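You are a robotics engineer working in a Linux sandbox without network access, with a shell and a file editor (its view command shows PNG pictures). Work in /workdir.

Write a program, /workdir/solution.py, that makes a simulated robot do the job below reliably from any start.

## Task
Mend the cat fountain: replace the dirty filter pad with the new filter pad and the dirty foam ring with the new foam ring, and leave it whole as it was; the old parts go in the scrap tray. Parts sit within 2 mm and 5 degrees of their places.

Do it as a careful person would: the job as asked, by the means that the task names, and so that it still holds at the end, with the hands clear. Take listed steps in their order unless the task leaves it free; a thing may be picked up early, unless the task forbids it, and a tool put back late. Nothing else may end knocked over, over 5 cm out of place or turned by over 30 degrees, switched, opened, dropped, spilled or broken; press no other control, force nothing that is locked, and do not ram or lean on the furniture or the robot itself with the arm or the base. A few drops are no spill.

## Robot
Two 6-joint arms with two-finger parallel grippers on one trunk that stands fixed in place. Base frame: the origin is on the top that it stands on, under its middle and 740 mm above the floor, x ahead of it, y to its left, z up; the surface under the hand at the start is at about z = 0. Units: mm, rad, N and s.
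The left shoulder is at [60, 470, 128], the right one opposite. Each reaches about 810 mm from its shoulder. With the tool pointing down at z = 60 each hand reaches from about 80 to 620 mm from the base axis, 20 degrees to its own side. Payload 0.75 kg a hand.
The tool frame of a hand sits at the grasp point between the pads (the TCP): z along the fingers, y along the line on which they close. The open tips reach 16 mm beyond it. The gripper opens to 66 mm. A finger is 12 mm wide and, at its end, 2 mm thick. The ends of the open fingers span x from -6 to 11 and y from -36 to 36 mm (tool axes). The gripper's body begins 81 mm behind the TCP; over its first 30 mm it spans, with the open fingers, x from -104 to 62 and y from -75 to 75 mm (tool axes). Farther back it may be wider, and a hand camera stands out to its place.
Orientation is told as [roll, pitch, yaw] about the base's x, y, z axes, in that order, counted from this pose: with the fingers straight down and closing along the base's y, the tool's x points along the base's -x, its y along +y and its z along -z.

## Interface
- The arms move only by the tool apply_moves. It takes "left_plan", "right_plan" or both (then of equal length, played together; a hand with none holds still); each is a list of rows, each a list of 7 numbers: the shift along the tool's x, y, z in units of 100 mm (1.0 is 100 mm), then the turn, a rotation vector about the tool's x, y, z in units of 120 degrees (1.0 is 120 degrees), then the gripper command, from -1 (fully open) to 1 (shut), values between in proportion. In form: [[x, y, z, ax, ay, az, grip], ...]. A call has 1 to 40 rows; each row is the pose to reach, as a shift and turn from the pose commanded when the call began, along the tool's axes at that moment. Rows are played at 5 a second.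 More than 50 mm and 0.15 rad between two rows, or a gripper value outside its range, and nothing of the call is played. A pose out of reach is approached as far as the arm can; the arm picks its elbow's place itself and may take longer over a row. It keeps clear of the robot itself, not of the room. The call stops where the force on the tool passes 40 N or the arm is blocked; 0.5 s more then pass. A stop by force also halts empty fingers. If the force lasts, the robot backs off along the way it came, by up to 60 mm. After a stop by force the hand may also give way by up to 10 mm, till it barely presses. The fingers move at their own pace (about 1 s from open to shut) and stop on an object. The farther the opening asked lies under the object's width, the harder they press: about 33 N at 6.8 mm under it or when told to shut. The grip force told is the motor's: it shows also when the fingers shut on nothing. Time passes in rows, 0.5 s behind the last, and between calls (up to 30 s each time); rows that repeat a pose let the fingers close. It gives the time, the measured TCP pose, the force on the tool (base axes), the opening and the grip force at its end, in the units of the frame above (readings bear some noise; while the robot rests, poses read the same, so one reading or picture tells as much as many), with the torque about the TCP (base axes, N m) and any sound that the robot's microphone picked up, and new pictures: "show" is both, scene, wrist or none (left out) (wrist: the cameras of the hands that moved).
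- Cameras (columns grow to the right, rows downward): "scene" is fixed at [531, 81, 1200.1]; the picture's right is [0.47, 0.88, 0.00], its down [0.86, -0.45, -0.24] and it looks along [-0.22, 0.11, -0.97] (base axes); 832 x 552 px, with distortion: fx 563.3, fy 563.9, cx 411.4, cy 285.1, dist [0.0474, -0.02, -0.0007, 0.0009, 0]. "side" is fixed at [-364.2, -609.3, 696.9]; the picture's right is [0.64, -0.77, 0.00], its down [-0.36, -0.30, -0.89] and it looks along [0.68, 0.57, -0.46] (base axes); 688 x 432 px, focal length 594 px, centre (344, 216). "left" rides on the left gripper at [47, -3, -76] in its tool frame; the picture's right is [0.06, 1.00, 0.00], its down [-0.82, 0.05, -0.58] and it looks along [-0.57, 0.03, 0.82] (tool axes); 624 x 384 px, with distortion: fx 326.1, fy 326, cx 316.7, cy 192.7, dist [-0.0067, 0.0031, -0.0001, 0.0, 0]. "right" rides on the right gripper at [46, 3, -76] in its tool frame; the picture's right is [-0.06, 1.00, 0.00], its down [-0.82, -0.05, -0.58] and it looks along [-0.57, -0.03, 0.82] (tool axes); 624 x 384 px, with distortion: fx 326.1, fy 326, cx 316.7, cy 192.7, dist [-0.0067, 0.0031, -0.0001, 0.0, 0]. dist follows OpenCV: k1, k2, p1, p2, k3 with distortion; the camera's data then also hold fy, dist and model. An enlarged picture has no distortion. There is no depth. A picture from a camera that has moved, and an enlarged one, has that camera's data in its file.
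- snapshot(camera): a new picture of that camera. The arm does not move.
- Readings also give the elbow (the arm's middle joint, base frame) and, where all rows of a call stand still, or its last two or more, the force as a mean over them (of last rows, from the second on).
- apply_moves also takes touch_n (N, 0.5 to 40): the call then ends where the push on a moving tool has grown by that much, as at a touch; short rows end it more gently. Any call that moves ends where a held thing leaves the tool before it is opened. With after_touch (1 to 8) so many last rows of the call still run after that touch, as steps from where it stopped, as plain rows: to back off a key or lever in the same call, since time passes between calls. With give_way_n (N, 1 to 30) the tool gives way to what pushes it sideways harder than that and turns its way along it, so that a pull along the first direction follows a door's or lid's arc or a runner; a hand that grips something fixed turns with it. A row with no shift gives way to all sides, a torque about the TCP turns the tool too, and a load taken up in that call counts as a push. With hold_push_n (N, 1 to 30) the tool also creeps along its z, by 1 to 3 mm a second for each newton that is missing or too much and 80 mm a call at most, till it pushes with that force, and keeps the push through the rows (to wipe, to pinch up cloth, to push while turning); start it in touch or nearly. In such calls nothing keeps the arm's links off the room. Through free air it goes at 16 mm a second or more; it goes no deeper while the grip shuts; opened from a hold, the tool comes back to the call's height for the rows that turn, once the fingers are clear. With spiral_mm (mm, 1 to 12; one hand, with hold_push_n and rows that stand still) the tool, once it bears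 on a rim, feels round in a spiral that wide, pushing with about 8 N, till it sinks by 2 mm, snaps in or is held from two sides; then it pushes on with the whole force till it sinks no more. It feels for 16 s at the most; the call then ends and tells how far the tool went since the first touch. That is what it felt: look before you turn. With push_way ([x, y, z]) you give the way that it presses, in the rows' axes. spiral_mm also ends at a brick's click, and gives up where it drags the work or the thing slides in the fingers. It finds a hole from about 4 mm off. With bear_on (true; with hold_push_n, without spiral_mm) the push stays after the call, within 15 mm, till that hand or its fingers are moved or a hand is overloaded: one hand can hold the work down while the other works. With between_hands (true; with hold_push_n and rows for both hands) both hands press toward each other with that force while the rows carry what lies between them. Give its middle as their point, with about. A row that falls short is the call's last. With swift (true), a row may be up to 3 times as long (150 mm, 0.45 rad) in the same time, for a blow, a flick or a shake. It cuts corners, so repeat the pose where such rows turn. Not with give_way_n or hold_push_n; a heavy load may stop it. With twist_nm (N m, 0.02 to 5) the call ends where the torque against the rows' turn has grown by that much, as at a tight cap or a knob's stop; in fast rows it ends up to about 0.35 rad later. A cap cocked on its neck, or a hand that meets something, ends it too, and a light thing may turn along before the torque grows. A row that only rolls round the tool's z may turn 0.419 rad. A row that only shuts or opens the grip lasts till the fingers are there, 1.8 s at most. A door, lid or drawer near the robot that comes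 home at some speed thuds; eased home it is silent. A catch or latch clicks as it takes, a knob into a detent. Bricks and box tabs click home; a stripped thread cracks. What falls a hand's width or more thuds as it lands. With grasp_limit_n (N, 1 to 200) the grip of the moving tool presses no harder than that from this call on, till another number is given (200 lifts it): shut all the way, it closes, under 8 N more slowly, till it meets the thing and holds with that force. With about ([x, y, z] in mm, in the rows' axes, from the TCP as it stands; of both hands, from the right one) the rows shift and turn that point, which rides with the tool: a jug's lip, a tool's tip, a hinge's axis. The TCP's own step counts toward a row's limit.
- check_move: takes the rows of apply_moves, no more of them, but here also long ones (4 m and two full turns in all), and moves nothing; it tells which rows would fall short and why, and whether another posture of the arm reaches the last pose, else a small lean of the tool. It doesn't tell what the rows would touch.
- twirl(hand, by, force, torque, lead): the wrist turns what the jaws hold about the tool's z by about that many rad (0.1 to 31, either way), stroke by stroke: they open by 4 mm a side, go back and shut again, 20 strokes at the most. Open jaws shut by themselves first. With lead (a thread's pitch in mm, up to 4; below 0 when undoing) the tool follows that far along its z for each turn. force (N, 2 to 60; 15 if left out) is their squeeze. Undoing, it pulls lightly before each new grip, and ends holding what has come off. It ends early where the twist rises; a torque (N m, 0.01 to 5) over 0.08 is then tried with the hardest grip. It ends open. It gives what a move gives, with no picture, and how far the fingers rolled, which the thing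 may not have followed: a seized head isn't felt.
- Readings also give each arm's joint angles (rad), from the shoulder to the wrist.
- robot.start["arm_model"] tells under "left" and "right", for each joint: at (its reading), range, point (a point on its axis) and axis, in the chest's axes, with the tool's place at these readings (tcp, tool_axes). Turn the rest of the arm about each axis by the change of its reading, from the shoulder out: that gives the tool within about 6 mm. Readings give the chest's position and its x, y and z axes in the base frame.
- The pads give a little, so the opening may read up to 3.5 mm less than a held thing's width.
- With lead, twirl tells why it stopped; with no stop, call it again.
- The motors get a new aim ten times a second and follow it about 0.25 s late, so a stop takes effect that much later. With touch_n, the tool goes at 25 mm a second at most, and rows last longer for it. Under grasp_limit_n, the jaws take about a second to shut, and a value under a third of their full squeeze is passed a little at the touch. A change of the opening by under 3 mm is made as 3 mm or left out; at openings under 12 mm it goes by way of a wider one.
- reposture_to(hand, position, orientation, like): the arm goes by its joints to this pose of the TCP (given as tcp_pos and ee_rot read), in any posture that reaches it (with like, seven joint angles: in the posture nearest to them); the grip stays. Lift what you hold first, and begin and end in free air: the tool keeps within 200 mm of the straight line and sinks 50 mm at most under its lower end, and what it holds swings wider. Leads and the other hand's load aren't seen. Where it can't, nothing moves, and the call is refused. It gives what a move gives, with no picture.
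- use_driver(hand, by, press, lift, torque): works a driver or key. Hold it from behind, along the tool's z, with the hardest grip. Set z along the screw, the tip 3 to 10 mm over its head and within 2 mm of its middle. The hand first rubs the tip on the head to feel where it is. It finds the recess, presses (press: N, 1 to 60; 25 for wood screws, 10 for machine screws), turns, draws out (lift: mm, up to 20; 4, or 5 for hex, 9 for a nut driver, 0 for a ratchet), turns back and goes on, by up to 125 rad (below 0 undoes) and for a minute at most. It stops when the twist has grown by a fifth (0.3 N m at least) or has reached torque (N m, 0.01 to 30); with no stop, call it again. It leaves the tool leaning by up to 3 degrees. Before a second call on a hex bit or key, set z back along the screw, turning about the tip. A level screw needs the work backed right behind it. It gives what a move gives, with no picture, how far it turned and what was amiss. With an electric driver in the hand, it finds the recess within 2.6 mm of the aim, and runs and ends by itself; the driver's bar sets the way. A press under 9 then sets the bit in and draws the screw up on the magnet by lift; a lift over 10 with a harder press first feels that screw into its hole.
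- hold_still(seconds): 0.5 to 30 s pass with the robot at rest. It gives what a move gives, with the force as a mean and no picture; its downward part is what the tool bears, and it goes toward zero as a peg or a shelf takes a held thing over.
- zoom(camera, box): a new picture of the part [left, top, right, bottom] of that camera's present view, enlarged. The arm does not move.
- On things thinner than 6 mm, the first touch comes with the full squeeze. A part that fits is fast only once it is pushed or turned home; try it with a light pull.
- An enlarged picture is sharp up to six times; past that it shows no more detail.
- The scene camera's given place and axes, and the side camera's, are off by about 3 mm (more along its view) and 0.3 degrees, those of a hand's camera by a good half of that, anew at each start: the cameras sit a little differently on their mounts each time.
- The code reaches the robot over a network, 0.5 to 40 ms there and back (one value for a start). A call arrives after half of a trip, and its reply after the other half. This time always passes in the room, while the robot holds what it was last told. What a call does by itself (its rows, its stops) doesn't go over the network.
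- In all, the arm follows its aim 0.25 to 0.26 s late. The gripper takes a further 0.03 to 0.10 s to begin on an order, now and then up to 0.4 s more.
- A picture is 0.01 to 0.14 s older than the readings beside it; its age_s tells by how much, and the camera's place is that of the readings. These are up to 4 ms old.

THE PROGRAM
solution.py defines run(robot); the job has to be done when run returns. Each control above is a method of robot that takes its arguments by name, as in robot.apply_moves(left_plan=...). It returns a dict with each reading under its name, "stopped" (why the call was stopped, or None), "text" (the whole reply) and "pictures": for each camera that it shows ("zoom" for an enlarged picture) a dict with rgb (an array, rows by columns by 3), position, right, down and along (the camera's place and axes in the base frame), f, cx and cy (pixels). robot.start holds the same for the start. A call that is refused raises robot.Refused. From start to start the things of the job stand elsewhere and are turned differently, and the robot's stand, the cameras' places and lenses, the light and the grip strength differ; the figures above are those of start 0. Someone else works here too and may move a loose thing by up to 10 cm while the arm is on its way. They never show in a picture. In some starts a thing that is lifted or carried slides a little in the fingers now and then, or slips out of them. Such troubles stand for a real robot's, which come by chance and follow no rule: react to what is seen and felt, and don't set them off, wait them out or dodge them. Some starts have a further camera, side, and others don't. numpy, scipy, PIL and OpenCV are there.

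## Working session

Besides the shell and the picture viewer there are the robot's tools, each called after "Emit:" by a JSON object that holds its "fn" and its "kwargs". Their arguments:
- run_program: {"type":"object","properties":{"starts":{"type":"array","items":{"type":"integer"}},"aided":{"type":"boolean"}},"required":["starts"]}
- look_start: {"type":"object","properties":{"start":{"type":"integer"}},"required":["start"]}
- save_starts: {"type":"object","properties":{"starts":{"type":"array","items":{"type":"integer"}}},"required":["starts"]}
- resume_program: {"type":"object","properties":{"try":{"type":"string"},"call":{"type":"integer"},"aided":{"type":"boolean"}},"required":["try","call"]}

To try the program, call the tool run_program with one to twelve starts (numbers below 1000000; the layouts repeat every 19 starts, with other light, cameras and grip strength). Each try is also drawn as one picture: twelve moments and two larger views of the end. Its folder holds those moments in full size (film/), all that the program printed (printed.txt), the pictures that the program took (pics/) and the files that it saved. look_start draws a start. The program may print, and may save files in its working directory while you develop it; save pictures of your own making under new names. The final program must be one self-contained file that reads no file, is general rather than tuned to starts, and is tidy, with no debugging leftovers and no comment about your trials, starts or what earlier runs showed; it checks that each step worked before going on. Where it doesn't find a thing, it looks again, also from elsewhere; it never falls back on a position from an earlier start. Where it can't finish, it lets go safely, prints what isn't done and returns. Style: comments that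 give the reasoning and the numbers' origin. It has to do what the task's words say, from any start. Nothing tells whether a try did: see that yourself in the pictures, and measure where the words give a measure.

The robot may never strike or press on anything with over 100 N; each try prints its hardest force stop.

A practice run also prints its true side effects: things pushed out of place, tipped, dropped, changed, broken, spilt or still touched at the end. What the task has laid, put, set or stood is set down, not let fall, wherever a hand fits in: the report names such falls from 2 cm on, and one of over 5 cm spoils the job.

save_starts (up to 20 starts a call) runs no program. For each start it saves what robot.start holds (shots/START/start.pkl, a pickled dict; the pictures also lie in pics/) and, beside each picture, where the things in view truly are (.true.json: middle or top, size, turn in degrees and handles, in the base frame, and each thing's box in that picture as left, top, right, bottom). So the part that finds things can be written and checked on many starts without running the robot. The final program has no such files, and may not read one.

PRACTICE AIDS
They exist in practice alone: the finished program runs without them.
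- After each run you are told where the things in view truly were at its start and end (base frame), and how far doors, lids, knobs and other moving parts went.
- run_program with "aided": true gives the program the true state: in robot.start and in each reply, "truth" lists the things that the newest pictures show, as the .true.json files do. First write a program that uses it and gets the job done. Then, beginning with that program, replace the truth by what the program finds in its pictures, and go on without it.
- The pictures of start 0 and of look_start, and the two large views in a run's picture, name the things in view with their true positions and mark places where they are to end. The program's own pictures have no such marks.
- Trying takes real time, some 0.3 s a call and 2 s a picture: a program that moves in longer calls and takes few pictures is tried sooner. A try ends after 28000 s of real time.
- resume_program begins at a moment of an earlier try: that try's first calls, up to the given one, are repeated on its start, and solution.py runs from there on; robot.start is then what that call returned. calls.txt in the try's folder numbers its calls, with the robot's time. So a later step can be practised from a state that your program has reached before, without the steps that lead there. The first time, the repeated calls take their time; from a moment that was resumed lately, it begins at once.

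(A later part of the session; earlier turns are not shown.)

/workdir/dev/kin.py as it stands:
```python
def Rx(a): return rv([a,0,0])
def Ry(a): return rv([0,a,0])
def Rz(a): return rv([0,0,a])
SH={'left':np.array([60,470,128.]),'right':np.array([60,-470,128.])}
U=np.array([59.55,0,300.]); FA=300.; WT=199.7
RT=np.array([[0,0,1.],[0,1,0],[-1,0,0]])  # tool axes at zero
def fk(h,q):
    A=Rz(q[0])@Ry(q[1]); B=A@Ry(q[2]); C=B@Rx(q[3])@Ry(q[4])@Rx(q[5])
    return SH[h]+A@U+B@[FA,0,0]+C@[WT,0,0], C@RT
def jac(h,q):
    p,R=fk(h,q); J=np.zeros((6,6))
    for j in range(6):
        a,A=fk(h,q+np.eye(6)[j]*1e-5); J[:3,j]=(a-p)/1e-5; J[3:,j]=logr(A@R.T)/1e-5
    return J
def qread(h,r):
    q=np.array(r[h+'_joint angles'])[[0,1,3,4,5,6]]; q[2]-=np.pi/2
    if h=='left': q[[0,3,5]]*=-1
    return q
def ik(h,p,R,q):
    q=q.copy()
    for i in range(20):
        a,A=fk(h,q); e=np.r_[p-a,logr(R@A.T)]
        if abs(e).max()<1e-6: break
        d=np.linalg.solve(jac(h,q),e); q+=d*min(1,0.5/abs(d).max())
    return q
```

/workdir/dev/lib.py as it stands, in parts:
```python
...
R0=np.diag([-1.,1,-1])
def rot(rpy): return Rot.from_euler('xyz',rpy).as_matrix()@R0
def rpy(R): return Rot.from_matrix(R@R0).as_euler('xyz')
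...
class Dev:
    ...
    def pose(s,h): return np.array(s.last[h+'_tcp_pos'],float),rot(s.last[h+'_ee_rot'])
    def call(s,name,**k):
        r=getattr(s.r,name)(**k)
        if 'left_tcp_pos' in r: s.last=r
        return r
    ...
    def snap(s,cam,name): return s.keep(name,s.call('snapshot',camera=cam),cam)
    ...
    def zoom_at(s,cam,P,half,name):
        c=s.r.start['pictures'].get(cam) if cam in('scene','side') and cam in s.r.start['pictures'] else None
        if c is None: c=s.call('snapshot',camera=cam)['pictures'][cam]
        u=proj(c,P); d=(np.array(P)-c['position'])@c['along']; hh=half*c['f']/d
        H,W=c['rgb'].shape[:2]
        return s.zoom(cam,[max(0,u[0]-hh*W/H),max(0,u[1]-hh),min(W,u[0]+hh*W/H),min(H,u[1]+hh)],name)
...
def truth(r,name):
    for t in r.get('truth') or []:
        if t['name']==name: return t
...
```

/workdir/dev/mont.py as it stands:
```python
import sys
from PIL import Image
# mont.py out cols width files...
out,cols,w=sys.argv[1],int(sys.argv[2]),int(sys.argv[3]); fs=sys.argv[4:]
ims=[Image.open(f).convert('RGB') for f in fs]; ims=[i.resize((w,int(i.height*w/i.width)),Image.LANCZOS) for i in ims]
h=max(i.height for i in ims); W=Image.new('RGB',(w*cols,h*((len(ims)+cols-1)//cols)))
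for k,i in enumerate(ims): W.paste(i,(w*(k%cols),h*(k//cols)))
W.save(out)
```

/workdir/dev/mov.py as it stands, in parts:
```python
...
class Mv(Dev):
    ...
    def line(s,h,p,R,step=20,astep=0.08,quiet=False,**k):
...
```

Emit:
{"fn": "resume_program", "kwargs": {"try": "007_start1", "call": 146, "aided": true}}

```text
start 1: the program ran to its end; ended at 258 s after 61 calls; force stops 1, the hardest at 46 N; side effects: cf bowl is still touched; picture: runs/008_start1/film.png
truly, at the start (base frame, mm): cat fountain bowl middle [246.0, 139.0, 69.0], turned -74.0 degrees; foam ring middle [229.0, 302.0, 13.0], turned -84.0 degrees; filter pad middle [264.0, 505.0, 11.0], turned 73.0 degrees; steel dome middle [246.0, 139.0, 98.0], turned -74.0 degrees; flower spout middle [246.0, 139.0, 139.0], turned -74.0 degrees; scrap tray top [440.0, -120.0, 4.0], turned -90.0 degrees; leaflet middle [576.0, 281.0, 133.0], turned -96.0 degrees
truly, at the end (base frame, mm): cat fountain bowl middle [246.0, 139.0, 69.0], turned -74.0 degrees; foam ring middle [229.0, 302.0, 13.0], turned -84.0 degrees; pump cage middle [345.0, 419.0, 25.0], turned -23.0 degrees; filter holder middle [60.0, 228.0, 17.0], turned -102.0 degrees; filter pad middle [264.0, 505.0, 11.0], turned 73.0 degrees; steel dome middle [244.0, 689.0, 24.0], turned 44.0 degrees; flower spout middle [406.0, 326.0, 17.0], turned -36.0 degrees; dirty filter pad middle [435.0, 590.0, 11.0], turned 5.0 degrees; dirty foam ring middle [246.0, 139.0, 30.0], turned -74.0 degrees; scrap tray top [440.0, -120.0, 4.0], turned -90.0 degrees; scrap tray middle [440.0, -120.0, 15.0], turned -90.0 degrees; leaflet middle [576.0, 281.0, 133.0], turned -96.0 degrees
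30.0] 
    leaflet [576.0, 281.0, 133.0] [420.0, 193.0, 265.0] -96.0 0 [0.0, 265.0] 
jaw 66 -> 66.1 0.1 [232.  180.9 247.6] [-4.1, 6.2, -4.2] None
t241.8 left p[243.  141.1  99.8] err[-0.2  1.2  0.2] [-0.21 -0.11 -0.09] qe[ 0.07 -0.35  0.44 -0.01 -0.32  0.16] sg[-1  1  1  1 -1 -1] b[-0.01 -1.01 -0.31 -0.06 -0.09  0.13] F[ 0.9 -1.3  5.1] w66.1  
t242.6 left p[243.3 141.8  98.8] err[-0.5  0.5  1.2] [-0.23 -0.06 -0.09] qe[ 0.   -0.34  0.21 -0.07 -0.1   0.12] sg[ 1 -1  1  0 -1  1] b[-0.   -1.25 -0.16 -0.06 -0.16  0.22] F[ 4.4 -9.1 -2.6] w66.1  
t243.3 left p[243.  141.1  99.7] err[-0.2  1.2  0.3] [ 0.21 -0.11  0.32] qe[-0.05 -0.15  0.13  0.23  0.14 -0.46] sg[ 0 -1  1 -1 -1  1] b[-0.   -1.35 -0.07  0.05 -0.06  0.1 ] F[ 5.2 -9.5  0.4] w66.1  
t244.1 left p[242.8 142.8 100.5] err[ 0.  -0.5 -0.5] [0.07 0.15 0.42] qe[ 0.01  0.19 -0.16 -0.09  0.1  -0.38] sg[-1 -1  1  1  1 -1] b[ 0.   -1.22 -0.18 -0.01  0.01 -0.02] F[ 6.  -9.1 -1.6] w66.1  
t246.6 left p[242.9 142.2  81.9] err[-0.1  0.1 -1.9] [ 0.13  0.16 -0.09] qe[ 0.04  0.25  0.06 -0.1  -0.11  0.18] sg[ 0  1  1 -1 -1 -1] b[ 0.   -1.04 -0.14 -0.08 -0.07  0.1 ] F[ 1.2 -0.6  6. ] w66.1  
t248.3 left p[242.3 142.6  70. ] err[ 0.5 -0.3  0. ] [ 0.07  0.15 -0.09] qe[ 0.1   0.16 -0.23 -0.12  0.21  0.25] sg[ 1  1  1 -1 -1  1] b[ 0.07 -0.93 -0.3  -0.16  0.07  0.22] F[ 0.7 -1.2  4.5] w66.1  
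t250.1 left p[242.7 142.7  64.9] err[ 0.1 -0.4  0.1] [ 0.07  0.15 -0.09] qe[ 0.04  0.13 -0.21 -0.11  0.22  0.19] sg[ 1  1  1 -1 -1  1] b[ 0.09 -0.83 -0.45 -0.24  0.22  0.34] F[ 0.  -1.4  5.3] w66.1  
t251.4 left p[242.5 142.   64. ] err[ 0.3  0.3 -4. ] [ 0.21 -0.11  0.09] qe[-0.04  0.44  0.26  0.24 -0.57 -0.25] sg[ 1  1  1 -1 -1  1] b[ 0.06 -0.53 -0.27 -0.13  0.06  0.22] F[-4.9  6.5  9.3] w66.1  
t253.5 left p[244.5 137.9  61.5] err[-1.7  4.4 -6.5] [1.17 0.7  0.24] qe[ 0.12  0.63  0.5  -0.04  0.23 -0.1 ] sg[-1  1  1  1 -1 -1] b[ 0.15 -0.09 -0.06 -0.16  0.22  0.15] F[ 2.8 -5.6 16.2] w66.1  
t255.5 left p[245.  136.5  60. ] err[ -2.2   5.8 -10. ] [1.59 0.88 0.18] qe[ 0.13  1.    0.73  0.01  0.09 -0.05] sg[ 1  1  1  0 -1 -1] b[ 0.24  0.42  0.14 -0.16  0.28  0.11] F[ 0.1 -7.2 28. ] w66.1  
t257.8 left p[244.8 136.2  60.1] err[ -2.    6.1 -15.1] [1.86 0.78 0.3 ] qe[ 0.06  1.6   1.01  0.29 -0.61 -0.39] sg[ 1  1  1  0 -1  0] b[ 0.24  0.42  0.14 -0.16  0.28  0.11] F[-1.3  1.2  2.2] w66.1 stopped in row 7 (left hand): the force on the tool passed its limit at 46 N (the readings are from after the stop); the commanded pose is now the measured one
```

```bash
cd /workdir/runs/008_start1; python3 ../../dev/mont.py /tmp/a.png 3 624 cage_g1.png cage_upr.png cage_up.png v5_lz.png r70.png rr60.png; grep -v '^    ' printed.txt | sed -n '1,30p' | cut -c1-190; grep dirty printed.txt
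```

```text
time: 189.2
left_tcp_pos: [232.7, 179.4, 248.1]
left_ee_rot: [-0.003, -0.021, -1.295]
left_force: [2.1, -1.4, 2.9]
left_ft_torque: [0.0, 0.08, -0.04]
left_width: 65.7
left_gripper_force: 0.0
left_joint angles: [1.03, -0.082, 0.0, 1.6, 0.007, 1.604, -0.265]
left_elbow: [78.1, 440.2, 432.0]
right_tcp_pos: [216.0, -59.5, 144.1]
right_ee_rot: [-0.014, -0.738, 1.429]
right_force: [-0.2, -0.5, 0.0]
right_ft_torque: [0.0, -0.01, 0.03]
right_width: 66.1
right_gripper_force: 0.2
right_joint angles: [1.12
jaw 45 -> 46.4 0.1 [232.3 179.2 246.3] [-0.4, -0.2, 1.1] None
t192.5 left p[242.6 143.4 185.3] err[ 0.2 -1.1  4.7] [-0.9  -0.61  0.26] qe[-0.1  -0.62 -0.12  0.09 -0.35 -0.37] sg[-1  1  1  1 -1 -1] b[-0.07 -0.93 -0.08  0.07 -0.17 -0.12] F[0.2 1.3 3.3] w
t193.2 left p[242.9 142.7 188.2] err[-0.1 -0.4  1.8] [-0.18 -0.22 -0.09] qe[-0.1  -0.16 -0.15  0.11  0.04 -0.03] sg[-1 -1 -1  1 -1 -1] b[-0.14 -1.04 -0.19  0.14 -0.14 -0.14] F[ 3.2 -4.1 -2.8
t197.2 left p[242.3 141.7  70. ] err[0.5 0.6 0. ] [0.18 0.18 0.19] qe[ 0.15  0.09 -0.14 -0.08  0.29 -0.01] sg[-1  1  1  1 -1  1] b[-0.04 -0.98 -0.28  0.09  0.03 -0.14] F[ 0.6 -1.2  5.1] w46.
t197.9 left p[241.8 142.7  70.9] err[ 1.  -0.4 -0.9] [-0.24 -0.    0.02] qe[ 0.17  0.1   0.06 -0.14 -0.37  0.21] sg[ 1  0 -1 -1  1  0] b[ 0.08 -0.98 -0.24 -0.01 -0.14 -0.14] F[-3.6  4.3 -2.5
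t198.6 left p[242.9 141.9  70.1] err[-0.1  0.4 -0.1] [ 0.24  0.2  -0.21] qe[ 0.05  0.12 -0.15 -0.07  0.34  0.29] sg[ 1  0  1 -1 -1  1] b[ 0.11 -0.98 -0.35 -0.06  0.03 -0.03] F[ 2.8 -4.5  2.1
jaw 0 -> 23.2 16.4 [244.1 142.4  69.8] [-0.2, -0.4, -0.1] None
t202.9 left p[244.  143.3  77.7] err[-1.2 -1.   2.3] [-0.1  -0.08 -0.32] qe[-0.24 -0.22 -0.18  0.02  0.28  0.06] sg[-1 -1 -1  1  1 -1] b[-0.02 -1.13 -0.47 -0.05  0.2   0.02] F[ 1.8 -1.6 -8. 
t208.7 left p[242.  143.6 219.9] err[ 0.8 -1.3  0.1] [ 0.01 -0.05 -0.03] qe[-0.02  0.28 -0.37  0.05  0.07  0.02] sg[-1 -1 -1  1  1  0] b[-0.03 -0.94 -0.68 -0.02  0.24  0.02] F[ 1.7 -1.2 -6.4
t213.1 left p[339.5 419.5 221.4] err[ 0.5  0.5 -1.4] [ 0.1  -0.17  0.29] qe[ 0.02 -0.01  0.28  0.14 -0.42 -0.27] sg[ 1  1 -1 -1  1  1] b[-0.02 -0.95 -0.48  0.08  0.08 -0.1 ] F[-6.8  0.2 -4.8
t215.6 left p[341.9 420.7  74. ] err[-1.9 -0.7 -2. ] [0.09 0.08 0.17] qe[-0.26 -0.03  0.48  0.1  -0.36 -0.49] sg[ 0  1  1  1 -1 -1] b[-0.02 -0.97 -0.28  0.15 -0.09 -0.22] F[ 1.2 -1.3  4.7] w
t216.4 left p[341.8 421.   72.7] err[-1.8 -1.  -0.7] [-0.28  0.25  0.16] qe[-0.04 -0.09  0.25 -0.37  0.03 -0.  ] sg[-1  0  1  1 -1 -1] b[-0.05 -0.97 -0.1   0.05 -0.07 -0.22] F[ 6.2 -0.1  2. 
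t217.9 left p[339.3 419.8  66.4] err[0.7 0.2 0.6] [-0.22  0.09  0.16] qe[ 0.23  0.08 -0.23 -0.29  0.2   0.23] sg[-1  1  1 -1 -1  0] b[ 0.09 -0.91 -0.26 -0.06  0.07 -0.22] F[1.2 1.3 4.7] w23.
t219.2 left p[340.  420.8  62.7] err[ 0.  -0.8  0.3] [ 0.08 -0.23 -0.34] qe[-0.24 -0.14  0.09  0.14 -0.16  0.03] sg[ 1  1  1 -1 -1  1] b[-0.05 -1.01 -0.2   0.04 -0.04 -0.2 ] F[-0.3 -0.4  5.3
    dirty filter pad [435.0, 590.0, 11.0] [138.0, 138.0, 21.0] 5.0 0 [0.0, 21.0] 
    dirty foam ring [246.0, 139.0, 30.0] [51.0, 51.0, 26.0] -74.0 0 [17.0, 43.0] 
```

View /tmp/a.png

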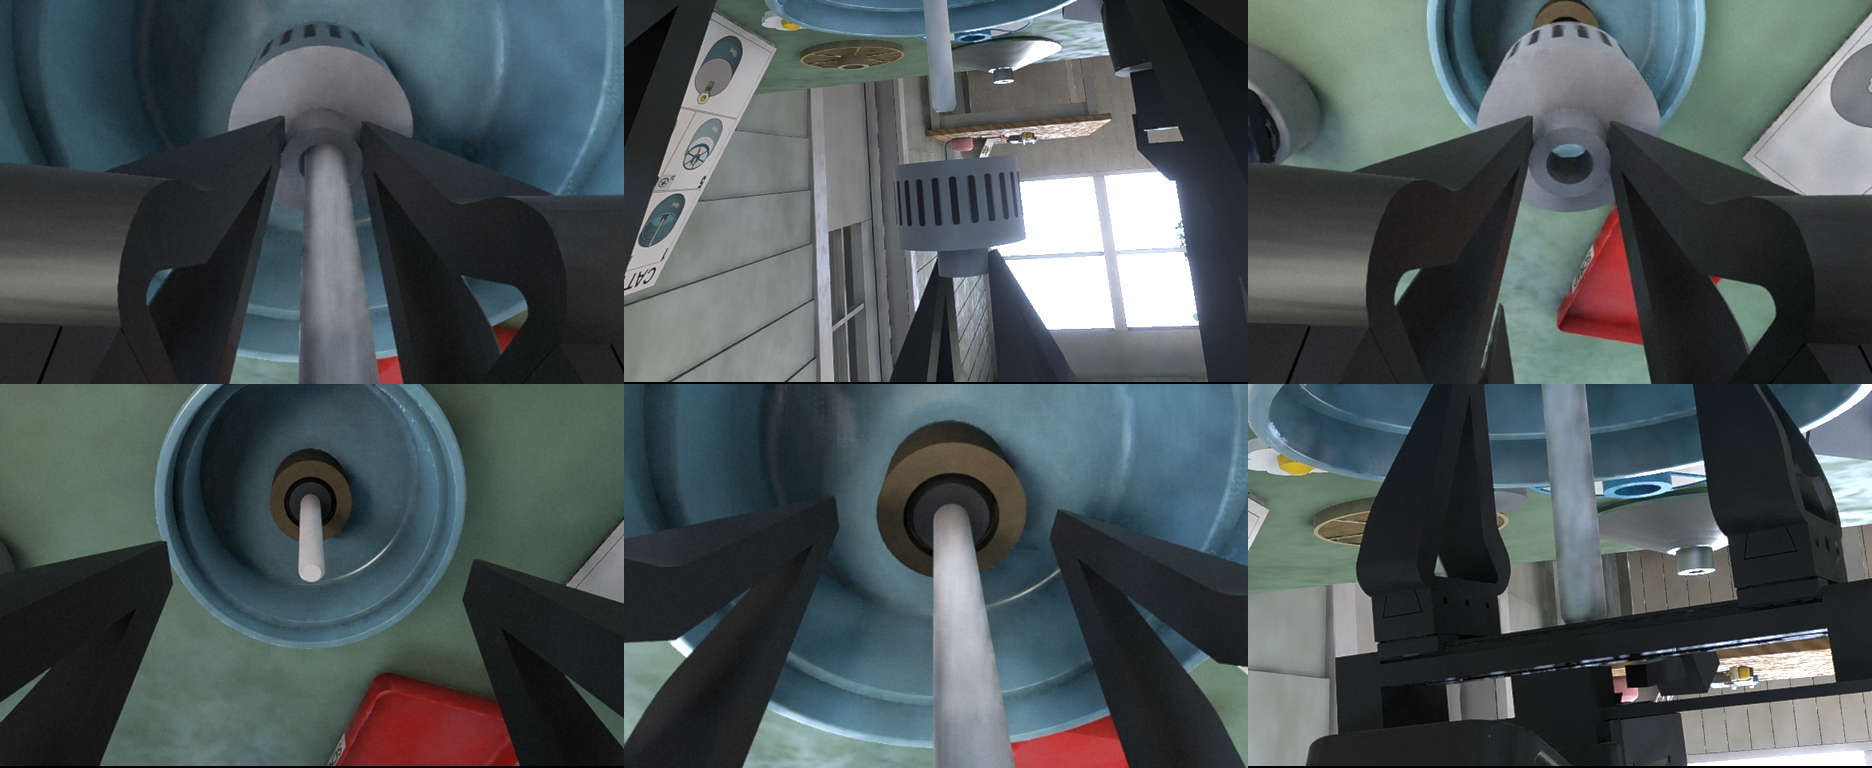

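```bash
cd /workdir; cat > dev/e5.py <<'E'
def run(robot):
    d=Mv(robot); h='left'; rng=np.random.default_rng(1)
    def sync(h,p,R):
        d.call('reposture_to',hand=h,position=[float(x) for x in p],orientation=[float(x) for x in rpy(R)],like=d.last[h+'_joint angles']); d.cmd[h]=(np.array(p,float),R); d.b[h][1]=0
    sync(h,*d.pose(h))
    d.line('right',[250,-400,330],rot([0,0,0]),quiet=True)
    k=0
    for name,n in(('steel dome',14),('filter pad',8),('foam ring',6)):
        P=np.array(truth(robot.start,name)['centre'])
        az=math.atan2(P[1]-470,P[0]-60)
        for i in range(n):
            yaw=az+rng.uniform(-1,1); tilt=rng.uniform(-0.45,0.1); roll=rng.uniform(-0.15,0.15)
            if i==0: yaw,tilt,roll=az,0,0
            R=Rz(yaw)@Ry(tilt)@Rx(roll)@R0
            v=R@np.array([-0.35,0,0.94]); dist=rng.uniform(170,260) if name=='steel dome' else rng.uniform(150,260)
            p=P-v*dist-R@[47,-3,-76]
            p[2]=max(p[2],200 if name=='steel dome' else 90 if np.linalg.norm(p[:2]-truth(robot.start,'steel dome')['centre'][:2])>190 else 200)
            if i==0: q,Q=d.pose(h); d.line(h,[q[0],q[1],260],Q,quiet=True); d.line(h,[p[0],p[1],260],R,quiet=True)
            d.line(h,p,R); d.call('hold_still',seconds=0.5); d.snap(h,f'c{k:02d}_{name[:4]}'); k+=1
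    q,Q=d.pose(h); d.line(h,[q[0],q[1],260],Q,quiet=True)
    d.line(h,[250,150,200],rot([0,0,0]),quiet=True)
    d.line('right',[250,-230,300],rot([0,-0.96,math.pi/2]),quiet=True)
    d.snap('right','prof0'); d.zoom_at('right',[250,150,270],100,'prof1')
    d.line(h,[250,150,200],rot([0,0,-math.pi/2]),quiet=True); d.zoom_at('right',[250,150,270],100,'prof2')
E
cat dev/lib.py dev/kin.py dev/mov.py dev/e5.py > solution.py
```

```text
(no output)
```

Emit:
{"fn": "run_program", "kwargs": {"starts": [1,2,8], "aided": true}}

```text
start 1: the program ran to its end; ended at 148 s after 101 calls; force stops 0; side effects: none; picture: runs/009_start1/film.png
truly, at the start (base frame, mm): cat fountain bowl middle [246.0, 139.0, 69.0], turned -74.0 degrees; foam ring middle [229.0, 302.0, 13.0], turned -84.0 degrees; filter pad middle [264.0, 505.0, 11.0], turned 73.0 degrees; steel dome middle [246.0, 139.0, 98.0], turned -74.0 degrees; flower spout middle [246.0, 139.0, 139.0], turned -74.0 degrees; scrap tray top [440.0, -120.0, 4.0], turned -90.0 degrees; leaflet middle [576.0, 281.0, 133.0], turned -96.0 degrees
truly, at the end (base frame, mm): cat fountain bowl middle [246.0, 139.0, 69.0], turned -74.0 degrees; foam ring middle [229.0, 302.0, 13.0], turned -84.0 degrees; filter pad middle [264.0, 505.0, 11.0], turned 73.0 degrees; steel dome middle [246.0, 139.0, 98.0], turned -74.0 degrees; flower spout middle [246.0, 139.0, 139.0], turned -74.0 degrees; scrap tray top [440.0, -120.0, 4.0], turned -90.0 degrees; leaflet middle [576.0, 281.0, 133.0], turned -96.0 degrees; scrap tray middle [440.0, -120.0, 15.0], turned -90.0 degrees
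0.12  0.09] sg[ 1 -1  1 -1  1  1] b[-0.05  0.01 -0.34 -0.1   0.01  0.03] F[4.6 5.2 2.6] w66.1  
t85.5 left p[208.  464.2 124.9] err[0.96 0.53 2.09] [-0.01 -0.61  0.27] qe[-0.01 -0.35 -0.18  0.27  0.03 -0.33] sg[-1  1 -1  1  1 -1] b[-0.06 -0.23 -0.46  0.01  0.03 -0.09] F[-6.2  4.4 -5.6] w66.1  
t88.7 left p[242.9 505.4 125.2] err[-0.03 -0.2   1.28] [ 0.12 -0.6   0.03] qe[ 0.03 -0.58  0.13 -0.09 -0.15  0.04] sg[ 1  1 -1 -1  1  1] b[-0.04 -0.64 -0.37 -0.05 -0.07 -0.06] F[-5.6 -2.9 -3.8] w66.1  
t91.8 left p[251.8 488.2  90.5] err[-0.76  0.39 -0.5 ] [0.1  0.19 0.24] qe[-0.01  0.07  0.06  0.1   0.13 -0.27] sg[-1  1  1  1 -1 -1] b[-0.05 -0.59 -0.33  0.02  0.02 -0.18] F[-0.2  0.8  5.6] w66.1  
t95.4 left p[242.9 478.3 167.5] err[0.36 0.72 1.56] [ 0.16 -0.27 -0.3 ] qe[ 0.02 -0.19 -0.18  0.19  0.09  0.28] sg[ 1  1 -1 -1  1  1] b[-0.04 -0.73 -0.46  0.13  0.08 -0.06] F[-6.  -0.9 -5.1] w66.1  
t98.6 left p[232.  483.2  93.5] err[-1.29 -0.52 -3.5 ] [0.49 0.53 0.03] qe[-0.9   0.66  0.4   0.65 -0.11 -1.28] sg[-1 -1  1  1 -1 -1] b[-0.17 -0.26 -0.25  0.23  0.01 -0.18] F[ 7.9 -1.   1.9] w66.1  
t101.7 left p[237.3 470.   88.7] err[ 0.86 -0.83  1.3 ] [-0.16 -0.38  0.32] qe[-0.17 -0.09 -0.21  0.02  0.11 -0.49] sg[-1  1 -1  1  1 -1] b[-0.29 -0.33 -0.4   0.25  0.09 -0.29] F[-4.9  5.3 -2.3] w66.1  
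t112.4 left p[222.7 312.4 203.1] err[-0.36  0.45 -3.1 ] [ 0.2   0.37 -0.03] qe[ 0.12  0.21  0.43 -0.11 -0.24  0.15] sg[ 1 -1  1 -1 -1  1] b[-0.08 -0.49 -0.29 -0.02 -0.18  0.05] F[ 5.5 -6.3  4.5] w66.1  
t116.0 left p[202.9 363.5 103.6] err[-1.31 -0.21 -2.53] [ 0.06  0.98 -0.09] qe[ 0.07  0.76  0.08 -0.21  0.2   0.17] sg[ 1 -1  1 -1 -1  1] b[-0.03  0.01 -0.24 -0.13 -0.04  0.16] F[ 7.9 -3.6  2.4] w66.1  
t120.0 left p[236.2 349.9 144.5] err[ 0.81 -0.45  4.18] [-0.21 -0.92 -0.11] qe[-0.24 -0.7  -0.33  0.26  0.1  -0.2 ] sg[-1  1 -1  1  1  1] b[-0.16 -0.47 -0.44 -0.02  0.03  0.05] F[-5.4  3.5 -4.6] w66.1  
t125.2 left p[172.9 318.  133.3] err[ 0.57 -0.23  0.37] [-0.32 -0.4   0.4 ] qe[-0.18 -0.19  0.1   0.33 -0.21 -0.73] sg[-1  1  1  1  1 -1] b[-0.28 -0.61 -0.37  0.09 -0.12 -0.07] F[0.9 2.8 2.2] w66.1  
t128.1 left p[194.1 308.2 199. ] err[0.94 1.25 1.  ] [-0.2  -0.2   0.37] qe[ 0.31 -0.28  0.01  0.09  0.01 -0.06] sg[ 1  1 -1 -1  1 -1] b[-0.15 -0.8  -0.37  0.15 -0.11 -0.11] F[-3.5  4.2 -5.6] w66.1  
t131.3 left p[197.  302.7 200. ] err[0.6  1.08 0.  ] [0.11 0.01 0.31] qe[ 0.23 -0.02  0.01  0.04  0.14 -0.05] sg[-1  1  1  1  1 -1] b[-0.02 -0.82 -0.36  0.18 -0.01 -0.15] F[2.3 0.6 3.1] w66.1

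start 2: the program ran to its end; ended at 149 s after 101 calls; force stops 0; side effects: none; picture: runs/009_start2/film.png
truly, at the start (base frame, mm): cat fountain bowl middle [187.0, 117.0, 69.0], turned -122.0 degrees; foam ring middle [359.0, 326.0, 13.0], turned -87.0 degrees; filter pad middle [286.0, 514.0, 11.0], turned -10.0 degrees; steel dome middle [187.0, 117.0, 98.0], turned -122.0 degrees; flower spout middle [187.0, 117.0, 139.0], turned -122.0 degrees; scrap tray top [440.0, -120.0, 4.0], turned -90.0 degrees; leaflet middle [589.0, 256.0, 133.0], turned -92.0 degrees
truly, at the end (base frame, mm): cat fountain bowl middle [187.0, 117.0, 69.0], turned -122.0 degrees; foam ring middle [359.0, 326.0, 13.0], turned -87.0 degrees; filter pad middle [286.0, 514.0, 11.0], turned -10.0 degrees; steel dome middle [187.0, 117.0, 98.0], turned -122.0 degrees; flower spout middle [187.0, 117.0, 139.0], turned -122.0 degrees; scrap tray top [440.0, -120.0, 4.0], turned -90.0 degrees; leaflet middle [589.0, 256.0, 133.0], turned -92.0 degrees; scrap tray middle [440.0, -120.0, 15.0], turned -90.0 degrees
-1  1 -1  1  1] b[ 0.21 -0.01 -0.27 -0.09  0.01  0.  ] F[6.4 6.  1.7] w66.0  
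t85.0 left p[230.7 473.7 124.2] err[ 1.17 -1.2   2.79] [ 0.   -0.61 -0.  ] qe[-0.63 -0.28 -0.32  0.28  0.17 -0.68] sg[-1  1 -1  1  1 -1] b[ 0.07 -0.21 -0.47  0.02  0.12 -0.12] F[-6.3  1.9 -3.8] w66.0  
t88.2 left p[264.2 513.8 126.5] err[ 0.67 -0.07 -0.02] [-0.02 -0.52 -0.29] qe[ 0.09 -0.19  0.16 -0.21 -0.39  0.51] sg[ 1  1 -1 -1  1  1] b[ 0.14 -0.34 -0.36 -0.09 -0.04  0.  ] F[-5.4 -3.4 -4.3] w66.0  
t91.3 left p[274.2 496.1  88.6] err[-0.78  1.2   1.4 ] [ 0.31 -0.42 -0.11] qe[ 0.02 -0.63  0.23  0.38  0.   -0.05] sg[-1  1  1  1 -1 -1] b[ 0.15 -0.78 -0.2   0.02 -0.04 -0.03] F[0.  1.1 5.7] w66.0  
t94.9 left p[265.9 488.6 168.8] err[-0.06 -1.04  0.26] [ 0.17 -0.06 -0.22] qe[-0.43 -0.08  0.02  0.15  0.01 -0.24] sg[ 1  1 -1 -1  1  1] b[ 0.02 -0.84 -0.19  0.12 -0.03 -0.15] F[-6.9 -1.7 -4.7] w66.0  
t98.0 left p[252.5 491.2  92.6] err[ 0.72 -0.26 -2.6 ] [ 0.19  0.83 -0.21] qe[-0.07  1.12 -0.18  0.06 -0.12  0.09] sg[-1 -1  1  1 -1 -1] b[-0.03 -0.34 -0.31  0.16 -0.12 -0.09] F[7.6 0.2 1.7] w66.0  
t101.2 left p[261.  477.4  88. ] err[-0.03  0.2   2.  ] [-0.1  -0.42  0.22] qe[-0.02 -0.52 -0.06  0.01  0.24 -0.16] sg[-1  1 -1  1  1 -1] b[-0.04 -0.7  -0.35  0.17  0.05 -0.2 ] F[-6.1  3.8 -2.7] w66.0  
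t112.4 left p[349.2 335.2  96.8] err[-0.05 -1.13 -0.34] [-0.21  0.23 -0.51] qe[-0.01  0.18 -0.14 -0.32  0.08  0.64] sg[ 1  1  1 -1 -1  1] b[ 0.09 -0.8  -0.39  0.04  0.02 -0.08] F[ 0.3 -0.5  4.7] w66.0  
t116.0 left p[313.8 375.4 103.1] err[-0.77 -0.47 -2.03] [-0.18  0.37 -0.08] qe[ 0.08  0.32  0.16 -0.46 -0.03  0.44] sg[ 1 -1  1 -1 -1  1] b[ 0.14 -0.57 -0.28 -0.07 -0.    0.04] F[ 8.5 -1.7  0.2] w66.0  
t120.0 left p[351.5 374.5 146.7] err[-0.47 -1.04  1.98] [-0.09 -0.4  -0.36] qe[-0.22 -0.38  0.01  0.01 -0.02  0.15] sg[-1  1 -1  1  1  1] b[ 0.01 -0.84 -0.27 -0.06 -0.02  0.14] F[-8.1  2.3 -3.4] w66.0  
t125.1 left p[300.8 323.9 133.4] err[ 0.56 -1.18  0.27] [-0.13 -0.2   0.37] qe[-0.18  0.11 -0.13  0.12 -0.09 -0.63] sg[-1  1  1  1  1 -1] b[-0.12 -0.76 -0.37  0.02 -0.09  0.02] F[-0.5  2.7  0.6] w66.0  
t128.1 left p[325.1 320.4  92.6] err[-0.63  1.52 -0.57] [ 0.12 -0.04  0.19] qe[ 0.07 -0.14  0.28  0.19 -0.05 -0.23] sg[ 1  1  1  1 -1 -1] b[-0.07 -0.86 -0.17  0.13 -0.12 -0.1 ] F[ 0.  -0.9  4.9] w66.0  
t131.2 left p[329.  317.8  90.7] err[-0.25 -0.4  -0.7 ] [ 0.01 -0.01  0.31] qe[-0.15  0.14  0.01  0.13 -0.   -0.56] sg[-1  1  1  1  1 -1] b[-0.17 -0.77 -0.16  0.22 -0.12 -0.21] F[1.5 0.1 2.7] w66.0

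start 8: the program ran to its end; ended at 146 s after 101 calls; force stops 0; side effects: none; picture: runs/009_start8/film.png
truly, at the start (base frame, mm): cat fountain bowl middle [197.0, 166.0, 69.0], turned -74.0 degrees; foam ring middle [367.0, 202.0, 13.0], turned -47.0 degrees; filter pad middle [362.0, 439.0, 11.0], turned -50.0 degrees; steel dome middle [197.0, 166.0, 98.0], turned -74.0 degrees; flower spout middle [197.0, 166.0, 139.0], turned -74.0 degrees; scrap tray top [440.0, -120.0, 4.0], turned -90.0 degrees; leaflet middle [581.0, 261.0, 133.0], turned -89.0 degrees
truly, at the end (base frame, mm): cat fountain bowl middle [197.0, 166.0, 69.0], turned -74.0 degrees; foam ring middle [367.0, 202.0, 13.0], turned -47.0 degrees; filter pad middle [362.0, 439.0, 11.0], turned -50.0 degrees; steel dome middle [197.0, 166.0, 98.0], turned -74.0 degrees; flower spout middle [197.0, 166.0, 139.0], turned -74.0 degrees; scrap tray top [440.0, -120.0, 4.0], turned -90.0 degrees; scrap tray middle [440.0, -120.0, 15.0], turned -90.0 degrees; leaflet middle [581.0, 261.0, 133.0], turned -89.0 degrees
-1  1 -1  1  1] b[ 0.06 -0.45 -0.06 -0.25 -0.2   0.11] F[8.4 2.5 1. ] w66.1  
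t84.8 left p[296.  415.3 123.2] err[ 2.16 -0.29  3.79] [-0.18 -0.59  0.14] qe[ 0.07 -0.23 -0.51  0.06  0.14 -0.06] sg[-1  1 -1  1  1 -1] b[ 0.11 -0.61 -0.27 -0.21 -0.1   0.06] F[-6.1  3.6 -3.3] w66.1  
t88.0 left p[341.1 445.  124.6] err[ 0.6  -0.13  1.88] [-0.04 -0.15 -0.23] qe[-0.   -0.1  -0.28 -0.02  0.26  0.2 ] sg[ 1  1 -1 -1  1  1] b[ 0.1  -0.68 -0.46 -0.22  0.07  0.18] F[-8.1 -0.5 -2.9] w66.1  
t91.3 left p[345.3 426.4  89.3] err[-0.19  0.27  0.7 ] [0.18 0.03 0.1 ] qe[-0.08 -0.05 -0.09  0.18  0.27 -0.22] sg[-1  1  1  1 -1 -1] b[ 0.05 -0.72 -0.53 -0.11  0.24  0.06] F[0.1 0.3 3.1] w66.1  
t94.9 left p[334.6 420.6 167.8] err[ 0.44 -1.05  1.26] [-0.06 -0.22 -0.3 ] qe[-0.19 -0.09 -0.17  0.    0.02  0.11] sg[ 1  1 -1 -1  1  1] b[-0.08 -0.78 -0.64 -0.11  0.26  0.14] F[-7.4  1.1 -4.7] w66.1  
t98.0 left p[324.9 425.8  95. ] err[-0.97  0.65 -5.  ] [ 0.24  0.29 -0.11] qe[-0.02  0.56  0.59  0.37 -0.76 -0.31] sg[-1 -1  1  1 -1 -1] b[-0.1  -0.39 -0.43 -0.01  0.09  0.02] F[ 8.4 -1.2  1.1] w66.1  
t101.2 left p[326.8 410.7  88. ] err[0.68 0.73 2.  ] [-0.07 -0.42  0.29] qe[ 0.1  -0.33 -0.07  0.17  0.11 -0.26] sg[-1  1 -1  1  1 -1] b[-0.03 -0.62 -0.48  0.1   0.17 -0.1 ] F[-4.9  3.8 -0.5] w66.1  
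t111.1 left p[360.7 212.1 197.7] err[-1.05  0.3   2.3 ] [-0.43 -0.31 -0.15] qe[-0.01 -0.57  0.31 -0.12 -0.26  0.15] sg[ 0 -1  1 -1 -1  0] b[-0.01 -1.11 -0.13 -0.04 -0.18 -0.07] F[ 9.5 -8.4  3.1] w66.1  
t114.7 left p[335.4 261.9 201.6] err[ 0.28 -0.51 -1.6 ] [-0.11  0.45 -0.21] qe[ 0.2   0.38 -0.07 -0.51  0.16  0.52] sg[ 1 -1  1 -1 -1  1] b[ 0.12 -0.84 -0.18 -0.14 -0.07  0.05] F[ 7.2 -5.2  2.8] w66.1  
t118.7 left p[371.3 251.7 145. ] err[ 0.62 -1.83  3.68] [-0.14 -0.25 -0.37] qe[-0.19 -0.06 -0.65  0.02  0.44  0.13] sg[-1  1 -1  1  1  1] b[-0.01 -0.88 -0.38 -0.13  0.09  0.14] F[-8.7  5.4 -4.2] w66.1  
t123.8 left p[308.9 214.3 201.2] err[ 1.66 -0.15 -1.2 ] [ 0.   -0.3   0.14] qe[ 0.06  0.15  0.11  0.28 -0.42 -0.21] sg[-1 -1 -1  1  1 -1] b[ 0.03 -0.78 -0.3  -0.02 -0.07  0.03] F[ 1.   1.  -6.7] w66.1  
t126.8 left p[333.  208.2 197.6] err[-0.37 -0.96  2.4 ] [-0.08 -0.34  0.04] qe[-0.27 -0.13 -0.25  0.26  0.16 -0.32] sg[ 1  1 -1 -1 -1 -1] b[-0.1  -0.87 -0.48  0.08  0.04 -0.09] F[-6.9  6.9 -3.2] w66.1  
t130.0 left p[335.6 200.5 199.3] err[-0.05  1.24  0.7 ] [-0.05 -0.03  0.02] qe[ 0.12 -0.23  0.14 -0.03  0.01  0.12] sg[-1  1 -1  1 -1 -1] b[-0.02 -1.03 -0.38  0.06  0.05 -0.01] F[-4.8  6.9 -3.7] w66.1
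```

```bash
cd /workdir; ls runs; python3 dev/mont.py /tmp/a.png 2 900 runs/*9_start1/prof1.png runs/*9_start1/prof2.png
```

```text
002_start10
003_start1
004_start1
005_start1
006_start1
007_start1
008_start1
009_start1
009_start2
009_start8
```

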